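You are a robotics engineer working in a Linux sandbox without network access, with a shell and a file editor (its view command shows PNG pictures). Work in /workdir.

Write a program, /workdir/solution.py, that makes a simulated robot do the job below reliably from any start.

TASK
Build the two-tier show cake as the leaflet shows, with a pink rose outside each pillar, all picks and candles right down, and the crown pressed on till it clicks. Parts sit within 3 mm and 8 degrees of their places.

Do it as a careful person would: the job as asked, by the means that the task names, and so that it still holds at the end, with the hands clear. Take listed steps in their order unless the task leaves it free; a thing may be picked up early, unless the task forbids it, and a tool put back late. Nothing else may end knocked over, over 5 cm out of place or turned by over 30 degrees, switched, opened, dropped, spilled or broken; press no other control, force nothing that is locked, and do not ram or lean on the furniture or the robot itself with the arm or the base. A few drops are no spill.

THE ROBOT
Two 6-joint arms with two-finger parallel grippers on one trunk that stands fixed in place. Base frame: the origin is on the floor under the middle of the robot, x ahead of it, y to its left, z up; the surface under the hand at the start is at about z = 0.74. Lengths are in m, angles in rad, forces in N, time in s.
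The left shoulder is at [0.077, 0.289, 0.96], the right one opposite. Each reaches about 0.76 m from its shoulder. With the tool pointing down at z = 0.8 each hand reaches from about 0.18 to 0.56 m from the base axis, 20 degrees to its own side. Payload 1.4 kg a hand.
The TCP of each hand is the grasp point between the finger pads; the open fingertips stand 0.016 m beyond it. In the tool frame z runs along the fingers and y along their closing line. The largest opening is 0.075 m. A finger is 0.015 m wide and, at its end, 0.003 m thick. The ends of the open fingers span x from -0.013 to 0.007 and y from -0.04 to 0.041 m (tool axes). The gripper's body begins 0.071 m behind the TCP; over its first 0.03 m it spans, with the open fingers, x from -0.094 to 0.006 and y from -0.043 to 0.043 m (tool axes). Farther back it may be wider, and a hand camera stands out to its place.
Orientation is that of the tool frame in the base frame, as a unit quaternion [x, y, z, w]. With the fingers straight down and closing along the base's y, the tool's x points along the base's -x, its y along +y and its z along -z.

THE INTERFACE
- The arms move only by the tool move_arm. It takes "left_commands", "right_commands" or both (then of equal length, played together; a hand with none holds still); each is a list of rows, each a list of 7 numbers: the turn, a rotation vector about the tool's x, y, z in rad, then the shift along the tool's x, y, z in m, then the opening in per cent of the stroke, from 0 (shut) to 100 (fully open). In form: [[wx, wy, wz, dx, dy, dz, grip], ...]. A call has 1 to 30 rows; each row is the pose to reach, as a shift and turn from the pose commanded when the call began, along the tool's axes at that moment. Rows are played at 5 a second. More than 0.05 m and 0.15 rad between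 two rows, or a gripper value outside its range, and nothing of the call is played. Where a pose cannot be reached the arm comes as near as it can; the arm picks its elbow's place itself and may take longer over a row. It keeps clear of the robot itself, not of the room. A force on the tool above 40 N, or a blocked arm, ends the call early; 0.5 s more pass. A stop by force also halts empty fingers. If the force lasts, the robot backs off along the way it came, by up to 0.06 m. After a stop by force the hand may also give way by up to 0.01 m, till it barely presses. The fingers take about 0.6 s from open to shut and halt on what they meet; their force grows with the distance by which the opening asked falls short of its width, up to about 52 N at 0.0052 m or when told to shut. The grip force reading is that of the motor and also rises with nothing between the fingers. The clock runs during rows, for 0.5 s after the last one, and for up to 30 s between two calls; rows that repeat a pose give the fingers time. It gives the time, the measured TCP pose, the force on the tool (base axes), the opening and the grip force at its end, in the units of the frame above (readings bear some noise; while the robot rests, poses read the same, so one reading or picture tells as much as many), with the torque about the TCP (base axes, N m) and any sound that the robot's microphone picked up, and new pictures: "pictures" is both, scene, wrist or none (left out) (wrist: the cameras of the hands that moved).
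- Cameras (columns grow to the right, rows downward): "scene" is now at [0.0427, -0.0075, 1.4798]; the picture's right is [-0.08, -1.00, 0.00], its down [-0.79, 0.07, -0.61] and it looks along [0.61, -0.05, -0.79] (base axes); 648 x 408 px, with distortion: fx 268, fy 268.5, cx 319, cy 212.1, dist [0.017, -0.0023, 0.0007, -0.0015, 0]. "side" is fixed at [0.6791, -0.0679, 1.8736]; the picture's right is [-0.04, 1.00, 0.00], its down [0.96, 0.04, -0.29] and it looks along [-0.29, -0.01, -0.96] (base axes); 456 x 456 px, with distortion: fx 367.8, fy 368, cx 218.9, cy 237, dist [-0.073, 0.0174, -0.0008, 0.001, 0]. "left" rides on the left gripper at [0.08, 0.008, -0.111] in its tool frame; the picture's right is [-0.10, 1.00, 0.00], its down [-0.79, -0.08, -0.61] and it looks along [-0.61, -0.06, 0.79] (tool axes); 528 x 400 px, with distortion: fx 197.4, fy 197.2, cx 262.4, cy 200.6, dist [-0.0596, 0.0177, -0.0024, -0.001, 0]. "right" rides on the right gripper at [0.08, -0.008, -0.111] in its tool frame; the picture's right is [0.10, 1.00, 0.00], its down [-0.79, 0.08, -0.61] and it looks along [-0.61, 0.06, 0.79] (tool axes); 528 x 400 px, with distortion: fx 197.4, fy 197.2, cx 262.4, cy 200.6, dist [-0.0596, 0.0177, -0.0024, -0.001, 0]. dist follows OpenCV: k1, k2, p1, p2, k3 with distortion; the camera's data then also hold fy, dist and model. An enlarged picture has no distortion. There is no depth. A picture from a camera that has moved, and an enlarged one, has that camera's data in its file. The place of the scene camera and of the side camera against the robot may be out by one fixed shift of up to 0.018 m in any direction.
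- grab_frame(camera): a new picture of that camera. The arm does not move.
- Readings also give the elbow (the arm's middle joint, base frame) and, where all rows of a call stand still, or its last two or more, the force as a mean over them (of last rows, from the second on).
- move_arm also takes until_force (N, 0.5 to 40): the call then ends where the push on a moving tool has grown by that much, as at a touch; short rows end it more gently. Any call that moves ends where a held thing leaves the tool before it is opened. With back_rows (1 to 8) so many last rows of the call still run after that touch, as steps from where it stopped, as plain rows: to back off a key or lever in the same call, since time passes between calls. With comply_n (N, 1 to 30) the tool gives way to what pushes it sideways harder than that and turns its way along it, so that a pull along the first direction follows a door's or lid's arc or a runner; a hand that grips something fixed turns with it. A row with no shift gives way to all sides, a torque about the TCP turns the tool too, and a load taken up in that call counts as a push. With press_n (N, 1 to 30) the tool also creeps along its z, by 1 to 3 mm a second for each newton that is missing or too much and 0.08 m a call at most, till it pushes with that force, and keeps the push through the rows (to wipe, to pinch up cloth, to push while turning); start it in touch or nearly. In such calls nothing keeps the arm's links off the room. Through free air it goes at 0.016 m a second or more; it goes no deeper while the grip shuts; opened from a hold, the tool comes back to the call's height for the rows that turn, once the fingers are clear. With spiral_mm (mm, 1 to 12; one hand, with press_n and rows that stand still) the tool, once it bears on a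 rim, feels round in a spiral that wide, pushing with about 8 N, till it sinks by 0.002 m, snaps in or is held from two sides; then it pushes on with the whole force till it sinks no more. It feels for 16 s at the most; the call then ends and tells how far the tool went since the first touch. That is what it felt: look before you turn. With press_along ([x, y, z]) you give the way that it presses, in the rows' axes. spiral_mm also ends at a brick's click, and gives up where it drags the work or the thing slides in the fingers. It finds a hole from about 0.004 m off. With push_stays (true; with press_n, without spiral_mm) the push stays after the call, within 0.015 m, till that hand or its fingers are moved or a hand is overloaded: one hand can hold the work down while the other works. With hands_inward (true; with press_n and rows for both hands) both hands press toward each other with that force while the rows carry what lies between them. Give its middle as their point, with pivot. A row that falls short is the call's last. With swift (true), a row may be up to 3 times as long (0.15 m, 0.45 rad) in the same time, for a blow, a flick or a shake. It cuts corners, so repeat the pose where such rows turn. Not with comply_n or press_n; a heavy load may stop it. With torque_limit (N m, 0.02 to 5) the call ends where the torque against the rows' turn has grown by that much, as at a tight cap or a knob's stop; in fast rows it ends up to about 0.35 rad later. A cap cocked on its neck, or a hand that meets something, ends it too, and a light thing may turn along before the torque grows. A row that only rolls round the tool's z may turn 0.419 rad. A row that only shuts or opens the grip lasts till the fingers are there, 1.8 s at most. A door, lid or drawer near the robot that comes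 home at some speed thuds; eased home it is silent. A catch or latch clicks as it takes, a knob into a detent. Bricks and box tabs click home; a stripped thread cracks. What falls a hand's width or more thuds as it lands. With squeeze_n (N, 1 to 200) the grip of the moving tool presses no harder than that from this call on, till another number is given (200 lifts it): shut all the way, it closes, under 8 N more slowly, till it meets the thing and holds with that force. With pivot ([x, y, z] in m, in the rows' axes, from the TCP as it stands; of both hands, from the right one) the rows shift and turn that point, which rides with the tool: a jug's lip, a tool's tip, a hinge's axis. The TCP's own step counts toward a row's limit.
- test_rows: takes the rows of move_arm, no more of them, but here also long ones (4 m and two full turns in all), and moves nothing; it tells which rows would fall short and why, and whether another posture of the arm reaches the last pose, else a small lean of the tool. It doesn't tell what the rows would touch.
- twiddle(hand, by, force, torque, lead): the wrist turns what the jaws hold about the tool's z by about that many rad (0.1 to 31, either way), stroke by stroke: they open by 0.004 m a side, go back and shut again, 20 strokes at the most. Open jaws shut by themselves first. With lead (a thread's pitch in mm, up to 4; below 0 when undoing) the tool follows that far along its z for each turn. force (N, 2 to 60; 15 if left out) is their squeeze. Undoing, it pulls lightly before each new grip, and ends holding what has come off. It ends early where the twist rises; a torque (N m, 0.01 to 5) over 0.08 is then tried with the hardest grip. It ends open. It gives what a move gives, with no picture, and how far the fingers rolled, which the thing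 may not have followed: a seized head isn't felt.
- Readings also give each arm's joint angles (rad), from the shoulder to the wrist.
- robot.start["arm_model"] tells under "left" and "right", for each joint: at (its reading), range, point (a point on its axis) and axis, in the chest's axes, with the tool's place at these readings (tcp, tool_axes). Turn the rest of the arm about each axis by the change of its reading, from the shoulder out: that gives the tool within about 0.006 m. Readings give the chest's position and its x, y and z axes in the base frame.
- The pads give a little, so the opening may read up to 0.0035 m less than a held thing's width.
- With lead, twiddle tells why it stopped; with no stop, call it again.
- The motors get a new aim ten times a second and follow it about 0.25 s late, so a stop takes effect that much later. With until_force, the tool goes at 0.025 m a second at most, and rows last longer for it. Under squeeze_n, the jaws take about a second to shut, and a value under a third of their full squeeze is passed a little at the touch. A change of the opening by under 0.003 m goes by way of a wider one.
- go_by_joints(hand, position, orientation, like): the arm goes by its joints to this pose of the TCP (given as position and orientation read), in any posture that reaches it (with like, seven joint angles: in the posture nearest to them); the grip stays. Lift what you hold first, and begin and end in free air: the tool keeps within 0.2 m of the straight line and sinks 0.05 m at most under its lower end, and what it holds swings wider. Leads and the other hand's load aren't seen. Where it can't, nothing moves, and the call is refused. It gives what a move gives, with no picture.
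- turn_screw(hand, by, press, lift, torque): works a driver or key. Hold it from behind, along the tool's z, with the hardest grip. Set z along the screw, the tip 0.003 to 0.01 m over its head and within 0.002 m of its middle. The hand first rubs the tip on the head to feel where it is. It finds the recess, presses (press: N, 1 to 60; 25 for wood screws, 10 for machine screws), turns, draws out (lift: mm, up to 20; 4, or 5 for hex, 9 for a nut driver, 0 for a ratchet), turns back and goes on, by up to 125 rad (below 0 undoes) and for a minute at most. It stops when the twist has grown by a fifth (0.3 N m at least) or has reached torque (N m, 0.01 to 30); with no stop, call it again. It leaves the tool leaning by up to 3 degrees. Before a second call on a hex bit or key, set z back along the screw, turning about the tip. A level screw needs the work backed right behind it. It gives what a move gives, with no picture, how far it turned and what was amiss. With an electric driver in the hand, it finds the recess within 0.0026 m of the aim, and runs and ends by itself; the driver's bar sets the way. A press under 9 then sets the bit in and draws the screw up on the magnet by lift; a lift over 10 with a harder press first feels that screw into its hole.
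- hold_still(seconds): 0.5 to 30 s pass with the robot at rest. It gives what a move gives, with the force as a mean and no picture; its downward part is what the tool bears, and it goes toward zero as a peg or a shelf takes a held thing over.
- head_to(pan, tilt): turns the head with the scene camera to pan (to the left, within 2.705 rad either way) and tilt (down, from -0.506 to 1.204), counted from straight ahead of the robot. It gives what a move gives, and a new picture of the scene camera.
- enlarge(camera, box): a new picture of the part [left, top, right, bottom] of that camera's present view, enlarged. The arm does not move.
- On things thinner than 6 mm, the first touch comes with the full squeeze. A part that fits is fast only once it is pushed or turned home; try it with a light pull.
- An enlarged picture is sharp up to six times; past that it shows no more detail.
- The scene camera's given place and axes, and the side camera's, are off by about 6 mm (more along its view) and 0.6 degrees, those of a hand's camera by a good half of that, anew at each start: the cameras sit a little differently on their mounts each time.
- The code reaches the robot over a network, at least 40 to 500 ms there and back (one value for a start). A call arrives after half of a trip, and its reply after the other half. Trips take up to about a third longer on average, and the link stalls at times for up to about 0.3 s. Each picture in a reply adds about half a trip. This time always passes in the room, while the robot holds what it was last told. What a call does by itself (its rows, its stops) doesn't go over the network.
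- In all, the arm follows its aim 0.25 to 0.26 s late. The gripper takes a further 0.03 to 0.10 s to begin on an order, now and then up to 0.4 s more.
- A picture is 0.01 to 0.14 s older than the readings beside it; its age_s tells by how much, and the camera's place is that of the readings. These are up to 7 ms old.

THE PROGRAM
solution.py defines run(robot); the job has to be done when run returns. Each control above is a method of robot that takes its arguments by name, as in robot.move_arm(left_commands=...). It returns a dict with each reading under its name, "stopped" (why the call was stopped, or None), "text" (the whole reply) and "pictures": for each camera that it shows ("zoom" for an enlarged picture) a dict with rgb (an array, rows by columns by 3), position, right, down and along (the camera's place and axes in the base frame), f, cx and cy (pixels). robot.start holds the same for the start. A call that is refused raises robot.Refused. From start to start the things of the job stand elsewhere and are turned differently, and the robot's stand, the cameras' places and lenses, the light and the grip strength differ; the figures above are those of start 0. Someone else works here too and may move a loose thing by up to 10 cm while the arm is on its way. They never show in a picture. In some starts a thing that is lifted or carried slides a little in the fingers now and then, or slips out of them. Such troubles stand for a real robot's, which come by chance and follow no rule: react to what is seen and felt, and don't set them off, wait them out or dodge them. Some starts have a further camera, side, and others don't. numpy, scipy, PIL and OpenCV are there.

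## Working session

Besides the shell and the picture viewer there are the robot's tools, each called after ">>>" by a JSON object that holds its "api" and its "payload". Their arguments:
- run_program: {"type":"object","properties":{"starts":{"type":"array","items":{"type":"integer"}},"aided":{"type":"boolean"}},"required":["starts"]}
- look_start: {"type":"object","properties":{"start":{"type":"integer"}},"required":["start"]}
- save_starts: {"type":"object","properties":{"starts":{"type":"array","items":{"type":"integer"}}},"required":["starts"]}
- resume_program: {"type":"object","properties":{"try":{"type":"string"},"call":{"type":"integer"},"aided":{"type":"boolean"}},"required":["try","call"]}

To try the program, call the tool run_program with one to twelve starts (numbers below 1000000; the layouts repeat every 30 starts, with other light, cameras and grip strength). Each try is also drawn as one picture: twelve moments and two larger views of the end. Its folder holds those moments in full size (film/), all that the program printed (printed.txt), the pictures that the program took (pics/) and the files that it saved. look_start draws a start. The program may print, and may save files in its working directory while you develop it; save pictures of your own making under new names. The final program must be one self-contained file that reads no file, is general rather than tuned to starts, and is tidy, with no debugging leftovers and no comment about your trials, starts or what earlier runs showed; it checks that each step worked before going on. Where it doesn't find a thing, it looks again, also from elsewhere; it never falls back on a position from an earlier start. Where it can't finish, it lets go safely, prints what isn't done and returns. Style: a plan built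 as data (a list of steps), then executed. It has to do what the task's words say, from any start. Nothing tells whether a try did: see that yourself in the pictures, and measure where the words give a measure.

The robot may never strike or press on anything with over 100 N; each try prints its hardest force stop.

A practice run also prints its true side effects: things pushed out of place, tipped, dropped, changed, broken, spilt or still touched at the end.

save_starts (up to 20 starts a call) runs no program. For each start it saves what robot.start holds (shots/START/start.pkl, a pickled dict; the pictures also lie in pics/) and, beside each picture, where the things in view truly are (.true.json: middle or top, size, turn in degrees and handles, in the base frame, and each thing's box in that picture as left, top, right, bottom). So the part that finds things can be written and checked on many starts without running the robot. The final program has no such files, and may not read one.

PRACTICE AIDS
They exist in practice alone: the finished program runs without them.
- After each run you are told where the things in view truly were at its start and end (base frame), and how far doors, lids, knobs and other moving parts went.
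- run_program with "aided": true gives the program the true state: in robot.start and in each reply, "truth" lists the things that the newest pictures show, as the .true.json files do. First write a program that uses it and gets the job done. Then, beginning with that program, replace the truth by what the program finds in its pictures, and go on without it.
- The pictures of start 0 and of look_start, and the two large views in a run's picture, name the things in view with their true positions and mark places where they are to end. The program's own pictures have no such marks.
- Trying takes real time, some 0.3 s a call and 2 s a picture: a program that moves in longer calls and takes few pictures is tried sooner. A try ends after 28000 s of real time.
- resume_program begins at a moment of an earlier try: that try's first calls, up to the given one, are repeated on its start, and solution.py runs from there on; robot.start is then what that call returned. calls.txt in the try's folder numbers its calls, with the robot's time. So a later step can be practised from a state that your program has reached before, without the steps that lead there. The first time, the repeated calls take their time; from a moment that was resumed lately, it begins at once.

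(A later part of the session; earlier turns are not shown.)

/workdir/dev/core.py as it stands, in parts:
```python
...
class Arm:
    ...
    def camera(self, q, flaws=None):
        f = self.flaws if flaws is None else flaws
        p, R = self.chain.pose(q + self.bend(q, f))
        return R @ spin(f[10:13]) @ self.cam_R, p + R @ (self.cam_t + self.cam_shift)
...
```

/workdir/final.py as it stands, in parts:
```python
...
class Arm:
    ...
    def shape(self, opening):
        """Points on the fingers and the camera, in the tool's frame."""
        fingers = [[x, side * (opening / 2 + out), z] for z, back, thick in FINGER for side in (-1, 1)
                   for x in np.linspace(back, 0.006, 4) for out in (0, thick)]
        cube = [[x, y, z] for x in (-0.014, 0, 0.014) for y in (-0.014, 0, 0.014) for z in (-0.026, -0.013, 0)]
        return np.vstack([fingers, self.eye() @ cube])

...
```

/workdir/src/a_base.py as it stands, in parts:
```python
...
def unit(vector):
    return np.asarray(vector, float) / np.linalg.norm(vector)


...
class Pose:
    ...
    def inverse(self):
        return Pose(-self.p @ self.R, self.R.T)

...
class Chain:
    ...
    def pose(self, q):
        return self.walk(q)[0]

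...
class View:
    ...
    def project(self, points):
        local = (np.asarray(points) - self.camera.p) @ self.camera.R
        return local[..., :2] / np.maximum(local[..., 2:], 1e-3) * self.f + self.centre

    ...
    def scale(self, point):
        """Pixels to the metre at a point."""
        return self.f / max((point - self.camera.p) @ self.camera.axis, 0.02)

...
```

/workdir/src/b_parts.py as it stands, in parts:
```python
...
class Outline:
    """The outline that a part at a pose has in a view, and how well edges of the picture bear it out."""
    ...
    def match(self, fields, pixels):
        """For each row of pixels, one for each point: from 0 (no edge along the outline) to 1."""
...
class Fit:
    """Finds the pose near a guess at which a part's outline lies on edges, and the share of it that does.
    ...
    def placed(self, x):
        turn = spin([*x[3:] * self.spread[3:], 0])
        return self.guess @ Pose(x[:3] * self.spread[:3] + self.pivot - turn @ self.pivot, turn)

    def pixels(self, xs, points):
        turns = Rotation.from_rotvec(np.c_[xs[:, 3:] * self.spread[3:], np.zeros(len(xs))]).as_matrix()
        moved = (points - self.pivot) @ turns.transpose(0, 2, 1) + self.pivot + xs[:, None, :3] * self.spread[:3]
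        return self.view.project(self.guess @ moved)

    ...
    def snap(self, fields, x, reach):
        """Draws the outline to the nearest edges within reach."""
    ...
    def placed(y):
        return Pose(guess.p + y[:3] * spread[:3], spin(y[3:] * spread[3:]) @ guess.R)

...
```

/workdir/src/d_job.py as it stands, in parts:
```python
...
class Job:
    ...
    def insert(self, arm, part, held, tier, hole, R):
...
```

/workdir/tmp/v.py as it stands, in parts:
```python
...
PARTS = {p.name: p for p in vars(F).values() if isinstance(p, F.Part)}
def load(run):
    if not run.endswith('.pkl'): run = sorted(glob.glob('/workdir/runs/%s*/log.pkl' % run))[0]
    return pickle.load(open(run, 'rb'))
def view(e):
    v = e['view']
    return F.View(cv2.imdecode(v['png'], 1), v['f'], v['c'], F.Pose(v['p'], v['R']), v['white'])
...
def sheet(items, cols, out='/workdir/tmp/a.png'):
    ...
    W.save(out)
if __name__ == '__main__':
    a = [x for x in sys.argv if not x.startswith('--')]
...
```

View /workdir/tmp/a.png

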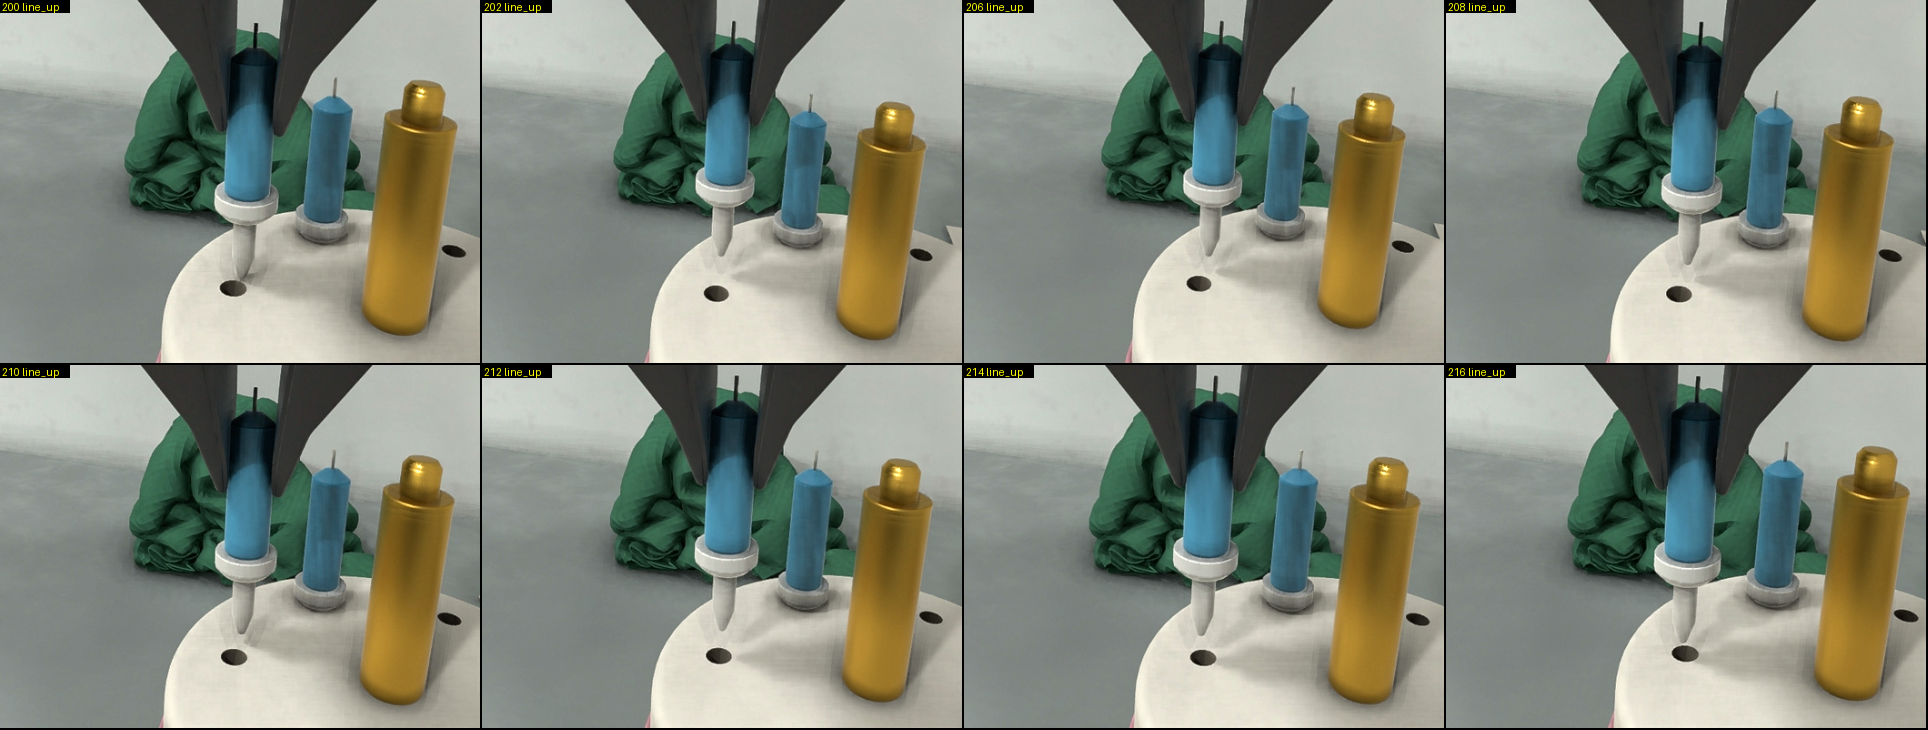

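```bash
cd /workdir; cat > tmp/rect2.py <<'E'
import sys; sys.path.insert(0,'/workdir/tmp')
from v import *
def rect(e, k=0, part=None, pose=None, w=14, lo=-4, hi=72, s=12, mark=True):
    v=view(e); f=e['fits'][k]; P=pose or F.Pose(*f['pose']); part=part or PARTS[f['part']]
    eye=P.inverse()@v.camera.p; a=F.unit(np.cross([0,0,1],eye))
    xs=np.arange(-w*s,w*s)/s/1000; zs=np.arange(hi*s,lo*s,-1)/s/1000
    pts=P@(xs[None,:,None]*a+zs[:,None,None]*F.UP)
    px=v.project(pts).astype(np.float32)
    img=cv2.remap(v.rgb,px,None,cv2.INTER_CUBIC); img=np.clip(img*(240/np.percentile(img,99.5)),0,255).astype(np.uint8)
    for z in range(lo//5*5+5,hi,5):
        y=int((hi-z)*s); img[y,:12]=(255,0,0); cv2.putText(img,str(z),(13,y+4),0,0.35,(255,0,0))
    for x in range(-w//5*5+5,w,5): img[-10:,int((x+w)*s)]=(255,0,0)
    if mark:
        o=F.Outline(v,part,P,-1); n=F.unit(eye*[1,1,0])
        d=o.points-eye; t=-(eye@n)/(d@n); q=eye+d*t[:,None]
        for p in q:
            x,y=int((p@a*1000+w)*s),int((hi-p[2]*1000)*s)
            if 0<=x<img.shape[1]-1 and 0<=y<img.shape[0]-1: img[y:y+2,x:x+2]=(0,255,0)
    return '%d %s el %.0f'%(e['n'],e['tag'],np.degrees(np.arcsin(F.unit(eye-[0,0,.02])[2]))),img
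if __name__=='__main__':
    L=load(sys.argv[1]); ns=[int(x) for x in sys.argv[2].split(',')]
    sheet([rect(e) for e in L if 'view' in e and e['n'] in ns],6)
E
python3 tmp/rect2.py 017_start13 169,175,179,294,307
```

```text
(no output)
```

View /workdir/tmp/a.png

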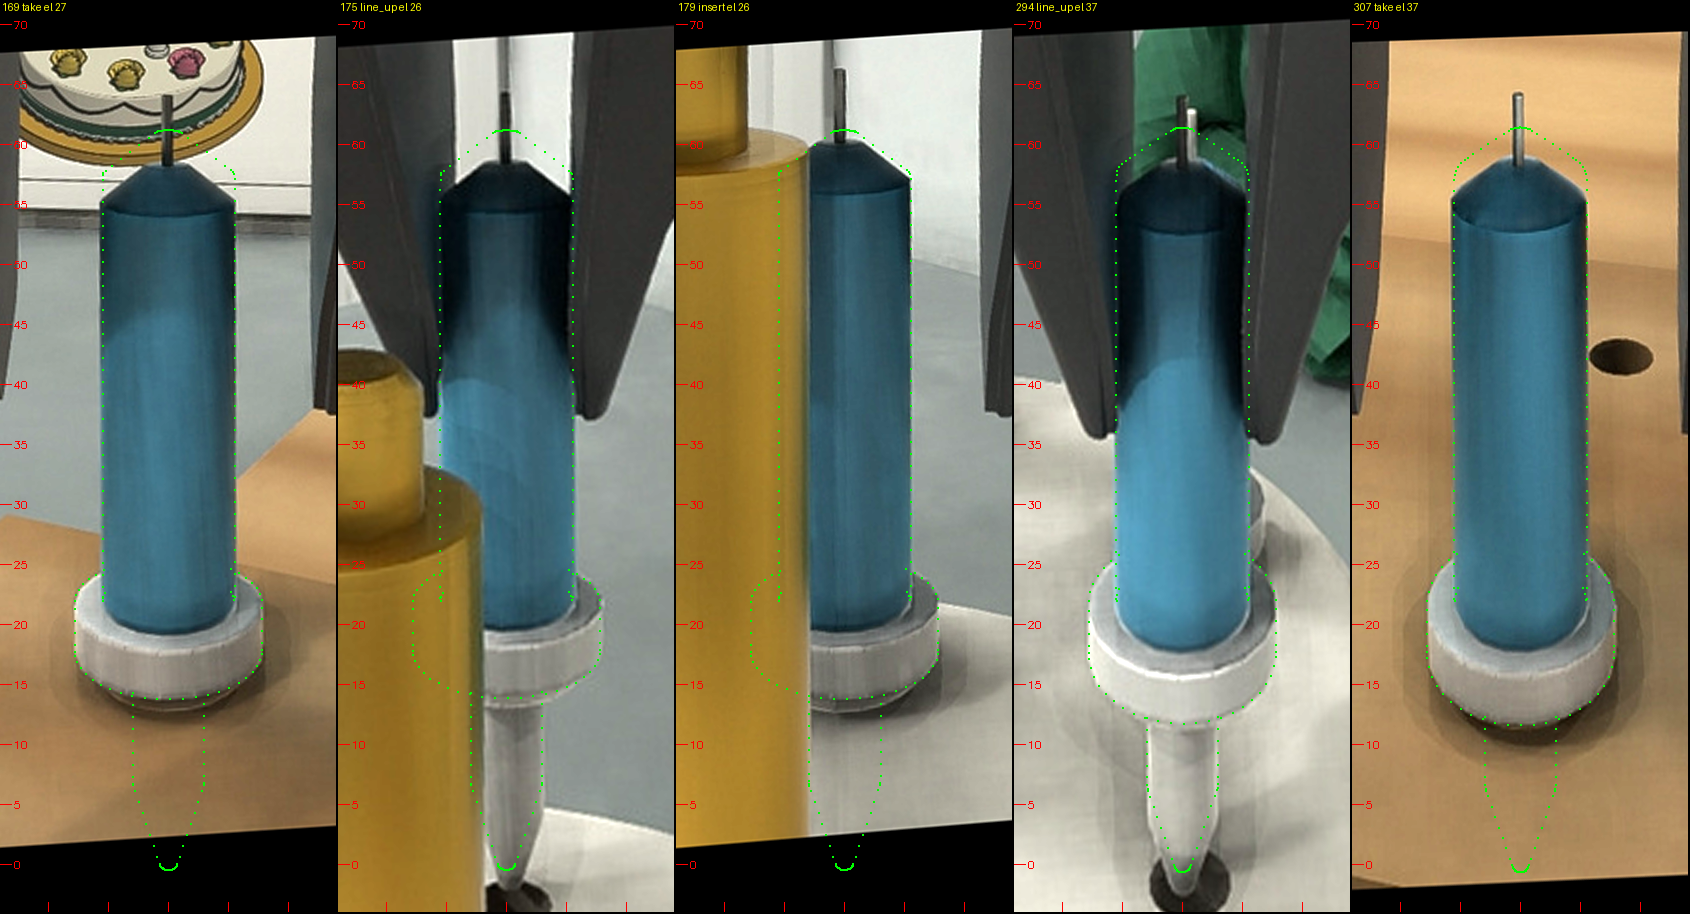

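```bash
cd /workdir; cat > tmp/prof.py <<'E'
import sys; sys.path.insert(0,'/workdir/tmp')
from v import *
from dataclasses import replace
def make(e,f,part,dz=0,spread=None):
    v=view(e); P=F.Pose(*f['pose']); P=P+P.axis*dz
    return F.Fit(v,part,P,spread or [0.002,0.002,0.002,0.01,0.01],f['low'] if f['low']<=0 else part.pick)
def optimise(fits,build,x0,free,rounds=3,steps=(0.5,0.25,0.12)):
    fields=[f.fields(0.00012) for f in fits]
    def score(x,keep=False):
        part=build(x); s=0
        for f,fl in zip(fits,fields):
            f.part=part
            y,_=f.snap(fl,np.zeros(5),0.0007)
            line=F.Outline(f.view,part,f.placed(y),f.low)
            s+=(line.match(fl,f.pixels(y[None],line.points))@line.share)[0]
            if keep: f.guess=f.placed(y)
        return s/len(fits)
    x=dict(x0); best=score(x,True); best=score(x); print('start',best)
    for st in steps:
        for r in range(rounds):
            ch=False
            for k in free:
                for d in (st,-st):
                    y=dict(x); y[k]=round(y[k]+d,2); s=score(y)
                    if s>best+1e-4: x,best,ch=y,s,True; break
            score(x,True); best=score(x)
            print(st,round(best,4),x,flush=True)
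            if not ch: break
    return x
E
cat > tmp/p1.py <<'E'
from prof import *
def build(x): return replace(F.CANDLE,profile=((0,0),(0,x['tr']),(x['ch'],x['pr']),(18,x['pr']),(18,x['sr']),(x['c0'],x['sr2']),(x['c0'],x['cr']),(x['c1'],x['cr']),(x['c1'],5.5),(x['bh'],5.5),(x['th'],x['ur']),(x['th'],0)))
x=dict(tr=0.8,ch=6,pr=3,sr=6.3,sr2=6.5,c0=20.3,c1=24.3,cr=7.8,bh=57.8,th=61,ur=1.2)
fits=[]
for run in ('017_start13','017_start0','017_start1/'):
    L=load(run if run[-1]!='/' else '/workdir/runs/'+run+'log.pkl')
    es=[e for e in L if 'view' in e and e.get('fits') and e['fits'][0]['part']=='candle']
    a=[e for e in es if e['tag']=='line_up' and F.Pose(*e['fits'][0]['pose']).tilt<0.03][::3][:5]+[e for e in es if e['tag']=='take'][2::6][:2]
    for e in a:
        f=make(e,e['fits'][0],build(x),-0.0023); print(run,e['n'],e['tag'],round(e['fits'][0]['share'],2),round(f.share,2)); f.guess=f.pose
        if f.share>0.6: fits.append(f)
optimise(fits,build,x,list(x))
E
cd tmp; time python3 p1.py
```

```text
017_start13 175 line_up 0.4 0.42
017_start13 202 line_up 0.52 0.56
017_start13 210 line_up 0.51 0.58
017_start13 265 line_up 0.46 0.52
017_start13 317 line_up 0.48 0.54
017_start13 169 take 0.73 0.77
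017_start13 226 take 0.68 0.83
017_start0 175 line_up 0.52 0.55
017_start0 181 line_up 0.52 0.55
017_start0 204 line_up 0.47 0.52
017_start0 212 line_up 0.48 0.55
017_start0 169 take 0.75 0.77
017_start1/ 177 line_up 0.47 0.51
017_start1/ 183 line_up 0.5 0.54
017_start1/ 191 line_up 0.47 0.52
017_start1/ 218 line_up 0.5 0.53
017_start1/ 224 line_up 0.42 0.51
017_start1/ 171 take 0.76 0.79
017_start1/ 236 take 0.65 0.79
start 0.6377418534748549
0.5 0.6969 {'tr': 0.8, 'ch': 5.5, 'pr': 3, 'sr': 6.3, 'sr2': 6.0, 'c0': 20.8, 'c1': 24.8, 'cr': 7.8, 'bh': 57.8, 'th': 61.5, 'ur': 0.7}
0.5 0.7155 {'tr': 0.8, 'ch': 6.0, 'pr': 3, 'sr': 6.8, 'sr2': 5.5, 'c0': 20.8, 'c1': 24.8, 'cr': 7.8, 'bh': 57.8, 'th': 61.5, 'ur': 1.2}
0.5 0.7159 {'tr': 0.8, 'ch': 6.0, 'pr': 3, 'sr': 6.8, 'sr2': 5.5, 'c0': 20.8, 'c1': 24.8, 'cr': 7.8, 'bh': 57.8, 'th': 61.5, 'ur': 1.2}
0.25 0.7267 {'tr': 0.8, 'ch': 6.0, 'pr': 3, 'sr': 6.8, 'sr2': 5.25, 'c0': 21.05, 'c1': 24.8, 'cr': 7.8, 'bh': 57.8, 'th': 61.25, 'ur': 1.45}
0.25 0.7272 {'tr': 0.8, 'ch': 6.0, 'pr': 3, 'sr': 6.8, 'sr2': 5.25, 'c0': 21.05, 'c1': 24.8, 'cr': 7.8, 'bh': 57.8, 'th': 61.25, 'ur': 1.45}
0.12 0.7287 {'tr': 0.68, 'ch': 6.0, 'pr': 3, 'sr': 6.8, 'sr2': 5.25, 'c0': 21.05, 'c1': 24.8, 'cr': 7.8, 'bh': 57.92, 'th': 61.25, 'ur': 1.45}
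0.12 0.7289 {'tr': 0.68, 'ch': 6.0, 'pr': 3, 'sr': 6.8, 'sr2': 5.25, 'c0': 21.05, 'c1': 24.8, 'cr': 7.8, 'bh': 57.92, 'th': 61.25, 'ur': 1.45}
real	0m7.777s
user	0m9.459s
sys	0m0.436s
```

```bash
cd /workdir; python3 - <<'E'
import sys; sys.path.insert(0,'tmp')
from rect2 import *
L=load('017_start13')
sheet([rect(e,w=24,lo=-14,hi=42,s=13) for e in L if 'view' in e and e['n'] in (330,332,334)],3)
E
tail -22 runs/017_start13/printed.txt
```

```text
crown t 548.5 326
   plan 0.4 [36.  0.  0.]
   above 0.43 [ 0.3716 -0.3871  0.7657] [ 0.4  2.3 -0.3]
   at 0.32 [0.2 1.6 0.2] z -0.1 err [ -0.5   1.6 -19.2]
   at 0.27 [ 0.2  0.1 -0.3] z -0.4 err [ 1.1 -0.   0.4]
Traceback (most recent call last):
  File "solution.py", line 1328, in run
    try: _run(r)
         ~~~~^^^
  File "solution.py", line 1256, in run
    step(job, *arguments)
    ~~~~^^^^^^^^^^^^^^^^^
  File "solution.py", line 1320, in g
    _STEP[0] = k; checkpoint(job); print('==', PLAN0[k][0], r.n, r.now); return f(job, *a)
                                                                                ~^^^^^^^^^
  File "solution.py", line 1212, in set_crown
    held = self.take(arm, CROWN, foot, take.R, 0.03)
  File "solution.py", line 997, in take
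    raise Trouble("the %s is not between the fingers" % part.name)
<run_path>.Trouble: the crown is not between the fingers

cpu 42
```

View /workdir/tmp/a.png

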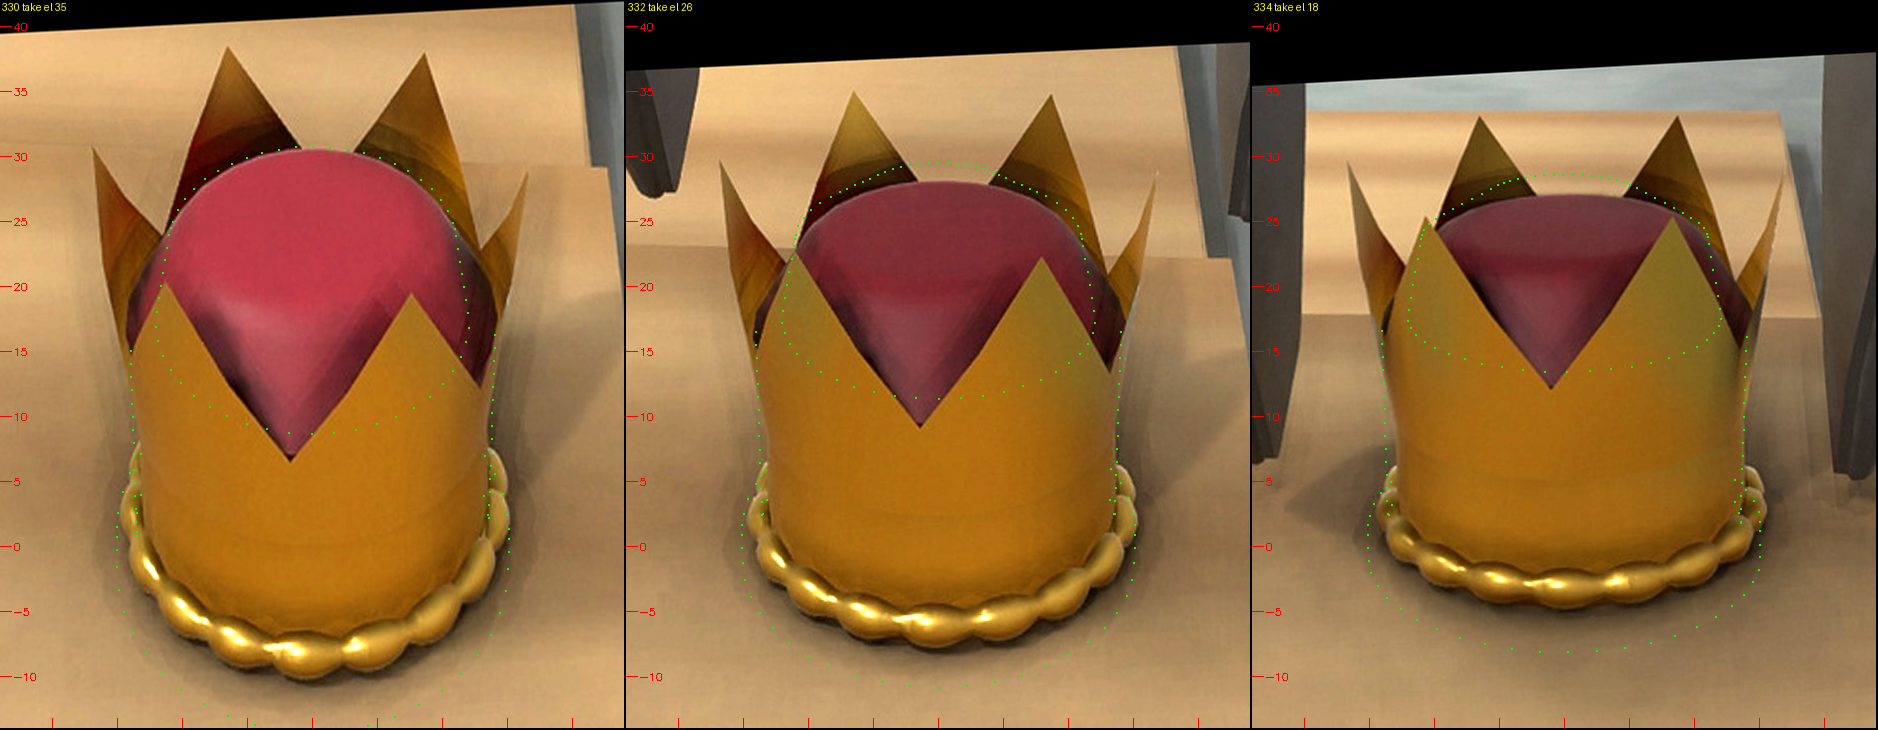

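```bash
cd /workdir/tmp; sed -i 's/if f.share>0.6/if f.share>0.5/; s/^x=dict.*/x={"tr": 0.68, "ch": 6.0, "pr": 3, "sr": 6.8, "sr2": 5.25, "c0": 21.05, "c1": 24.8, "cr": 7.8, "bh": 57.92, "th": 61.25, "ur": 1.45}/; s/^optimise(fits,build,x,list(x))/x=optimise(fits,build,x,list(x))\nfrom rect2 import rect\nsheet([rect(dict(n=0,tag="",view=dict(png=cv2.imencode(".png",f.view.rgb)[1],f=f.view.f,c=f.view.centre,p=f.view.camera.p,R=f.view.camera.R,white=f.view.white),fits=[0]),part=build(x),pose=f.guess) for f in fits[1::3]],6)/' p1.py; time python3 p1.py | tail -9
```

```text
0.5 0.513 {'tr': 0.68, 'ch': 6.5, 'pr': 3, 'sr': 6.3, 'sr2': 4.75, 'c0': 21.05, 'c1': 24.8, 'cr': 7.8, 'bh': 57.92, 'th': 61.25, 'ur': 1.45}
0.5 0.5196 {'tr': 0.68, 'ch': 7.0, 'pr': 3, 'sr': 5.8, 'sr2': 5.25, 'c0': 21.05, 'c1': 24.8, 'cr': 7.8, 'bh': 57.92, 'th': 61.25, 'ur': 1.45}
0.5 0.5285 {'tr': 0.68, 'ch': 7.0, 'pr': 3, 'sr': 5.3, 'sr2': 4.75, 'c0': 21.05, 'c1': 24.8, 'cr': 7.8, 'bh': 57.92, 'th': 61.25, 'ur': 1.45}
0.25 0.5317 {'tr': 0.68, 'ch': 7.0, 'pr': 3, 'sr': 5.05, 'sr2': 5.0, 'c0': 21.05, 'c1': 24.8, 'cr': 7.8, 'bh': 57.92, 'th': 61.25, 'ur': 1.45}
0.25 0.5323 {'tr': 0.68, 'ch': 7.25, 'pr': 3, 'sr': 5.05, 'sr2': 5.0, 'c0': 21.05, 'c1': 24.8, 'cr': 7.8, 'bh': 57.92, 'th': 61.25, 'ur': 1.45}
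0.25 0.5325 {'tr': 0.68, 'ch': 7.25, 'pr': 3, 'sr': 5.05, 'sr2': 5.0, 'c0': 21.05, 'c1': 24.8, 'cr': 7.8, 'bh': 57.92, 'th': 61.25, 'ur': 1.45}
0.12 0.5352 {'tr': 0.68, 'ch': 7.25, 'pr': 3, 'sr': 4.93, 'sr2': 5.12, 'c0': 20.93, 'c1': 24.68, 'cr': 7.8, 'bh': 58.04, 'th': 61.13, 'ur': 1.57}
0.12 0.5366 {'tr': 0.68, 'ch': 7.25, 'pr': 3, 'sr': 4.93, 'sr2': 5.12, 'c0': 20.93, 'c1': 24.68, 'cr': 7.8, 'bh': 58.04, 'th': 61.01, 'ur': 1.69}
0.12 0.5371 {'tr': 0.68, 'ch': 7.25, 'pr': 3, 'sr': 4.93, 'sr2': 5.12, 'c0': 20.93, 'c1': 24.68, 'cr': 7.8, 'bh': 58.04, 'th': 61.01, 'ur': 1.81}
real	0m15.761s
user	0m17.561s
sys	0m0.328s
```

View /workdir/tmp/a.png

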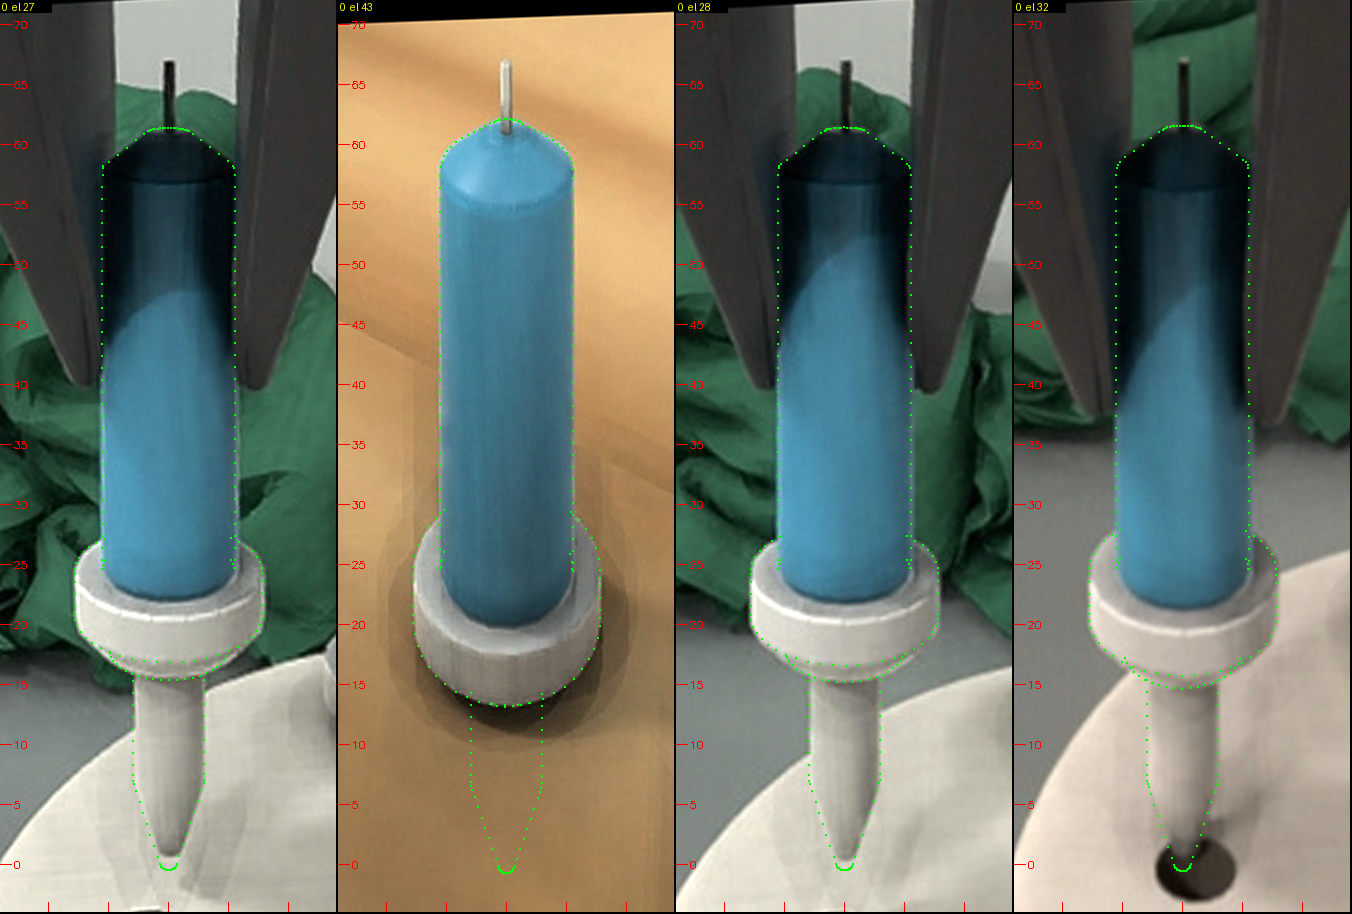

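```bash
cd /workdir/tmp; cat > p2.py <<'E'
from prof import *
L=load('017_start13'); es=[e for e in L if 'view' in e and e['n'] in (330,332,334)]
pix=[[(93,147),(227,46),(424,53),(528,172),(411,292),(166,282),(290,461)],[(720,161),(854,91),(1051,94),(1157,173),(1042,257),(796,253),(920,428)],[(1347,162),(1480,116),(1677,116),(1783,174),(1673,216),(1426,216),(1551,389)]]
rays=[]
for k,e in enumerate(es):
    v=view(e); P=F.Pose(*e['fits'][0]['pose']); eye=P.inverse()@v.camera.p; a=F.unit(np.cross([0,0,1],eye))
    q=np.array(pix[k],float)-[626*k,0]
    pts=P@((q[:,:1]/13-24)/1000*a+(42-q[:,1:]/13)/1000*F.UP)
    rays.append((v,v.project(pts)))
from scipy.optimize import least_squares
def model(x):
    ang=x[3]+np.r_[np.arange(6),4.5]*-np.pi/3
    r=np.r_[[x[4]]*6,x[5]]; z=np.r_[[0]*6,x[6]]
    return x[:3]+np.c_[r*np.cos(ang),r*np.sin(ang),z]
P=F.Pose(*es[2]['fits'][0]['pose'])
best=min((least_squares(lambda x:np.ravel([v.project(model(x))-p for v,p in rays]),np.r_[P.p+[0,0,.03],a0,.017,.014,-.012],x_scale=[.001]*3+[.05]+[.001]*3) for a0 in np.arange(6)),key=lambda r:r.cost)
print(best.x,np.abs(best.fun).max(),P.p, rays[2][0].scale(P.p))
C=F.Pose(np.r_[best.x[:2],0.7669],P.R)
from rect2 import rect
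def build(x): return replace(F.CROWN,head=(),smooth=1,profile=((0,0),(0,12),(x['b0'],12),(x['b0']+.3,x['br']-.6),(x['b0']/2+x['b1']/2,x['br']),(x['b1']-.3,x['br']-.6),(x['b1'],x['r0']),(8,x['r1']),(12,x['r2']),(17,x['r3']),(x['h4'],x['r4']),(x['h5'],x['r5']),(x['h6'],0)))
x=dict(b0=0.5,b1=3,br=14.8,r0=13.2,r1=13.3,r2=13.6,r3=14.3,h4=21,r4=11.5,h5=22.3,r5=9,h6=23)
fits=[F.Fit(view(e),build(x),C,[.0003,.0003,.0003,.002,.002],0) for e in es]
print([(f.share,(f.pose.p-C.p)*1e3) for f in fits])
x=optimise(fits,build,x,list(x))
print([((f.guess.p-C.p)*1e3) for f in fits])
sheet([rect(e,part=build(x),pose=f.guess,w=24,lo=-14,hi=42,s=13) for e,f in zip(es,fits)],3)
E
python3 p2.py | cut -c1-250
```

```text
[ 0.3734 -0.3862  0.7947  1.2705  0.017   0.0148 -0.0119] 7.643367735731715 [ 0.3725 -0.3856  0.7656] 7574.883778357166
[(np.float64(0.47352636228201445), array([-0.0943, -0.852 ,  0.1622])), (np.float64(0.4841756374009364), array([0.1183, 0.058 , 0.3108])), (np.float64(0.5136659657668944), array([ 0.1393, -0.0784,  0.5925]))]
start 0.24845650911627923
0.5 0.2775 {'b0': 0.5, 'b1': 3, 'br': 14.8, 'r0': 13.7, 'r1': 13.3, 'r2': 14.1, 'r3': 14.3, 'h4': 21, 'r4': 11.5, 'h5': 22.8, 'r5': 9.5, 'h6': 23}
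0.5 0.347 {'b0': 1.0, 'b1': 3, 'br': 14.8, 'r0': 14.2, 'r1': 13.3, 'r2': 14.1, 'r3': 13.8, 'h4': 21, 'r4': 11.5, 'h5': 22.8, 'r5': 9.5, 'h6': 23}
0.5 0.3585 {'b0': 1.5, 'b1': 3, 'br': 15.3, 'r0': 14.2, 'r1': 13.3, 'r2': 14.1, 'r3': 13.8, 'h4': 21, 'r4': 11.5, 'h5': 22.8, 'r5': 9.5, 'h6': 23}
0.25 0.3756 {'b0': 1.75, 'b1': 2.75, 'br': 15.3, 'r0': 14.2, 'r1': 13.3, 'r2': 14.1, 'r3': 14.05, 'h4': 21, 'r4': 11.5, 'h5': 22.8, 'r5': 9.75, 'h6': 23}
0.25 0.3803 {'b0': 2.0, 'b1': 2.5, 'br': 15.3, 'r0': 14.2, 'r1': 13.3, 'r2': 14.1, 'r3': 14.05, 'h4': 21.25, 'r4': 11.5, 'h5': 22.8, 'r5': 9.75, 'h6': 23}
0.25 0.3806 {'b0': 2.25, 'b1': 2.5, 'br': 15.3, 'r0': 14.2, 'r1': 13.3, 'r2': 14.1, 'r3': 14.05, 'h4': 21.25, 'r4': 11.5, 'h5': 22.8, 'r5': 9.75, 'h6': 23}
0.12 0.3859 {'b0': 2.13, 'b1': 2.5, 'br': 15.3, 'r0': 14.2, 'r1': 13.3, 'r2': 13.98, 'r3': 14.05, 'h4': 21.13, 'r4': 11.5, 'h5': 22.8, 'r5': 9.87, 'h6': 23}
0.12 0.3847 {'b0': 2.13, 'b1': 2.5, 'br': 15.3, 'r0': 14.2, 'r1': 13.3, 'r2': 13.98, 'r3': 14.17, 'h4': 21.13, 'r4': 11.5, 'h5': 22.8, 'r5': 9.87, 'h6': 23}
0.12 0.3902 {'b0': 2.25, 'b1': 2.62, 'br': 15.3, 'r0': 14.2, 'r1': 13.3, 'r2': 13.98, 'r3': 14.17, 'h4': 21.13, 'r4': 11.5, 'h5': 22.8, 'r5': 9.87, 'h6': 23}
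[array([-0.1784, -1.2676, -0.4116]), array([ 0.0424,  0.1335, -0.4285]), array([-0.2377,  0.1299, -0.0481])]
```

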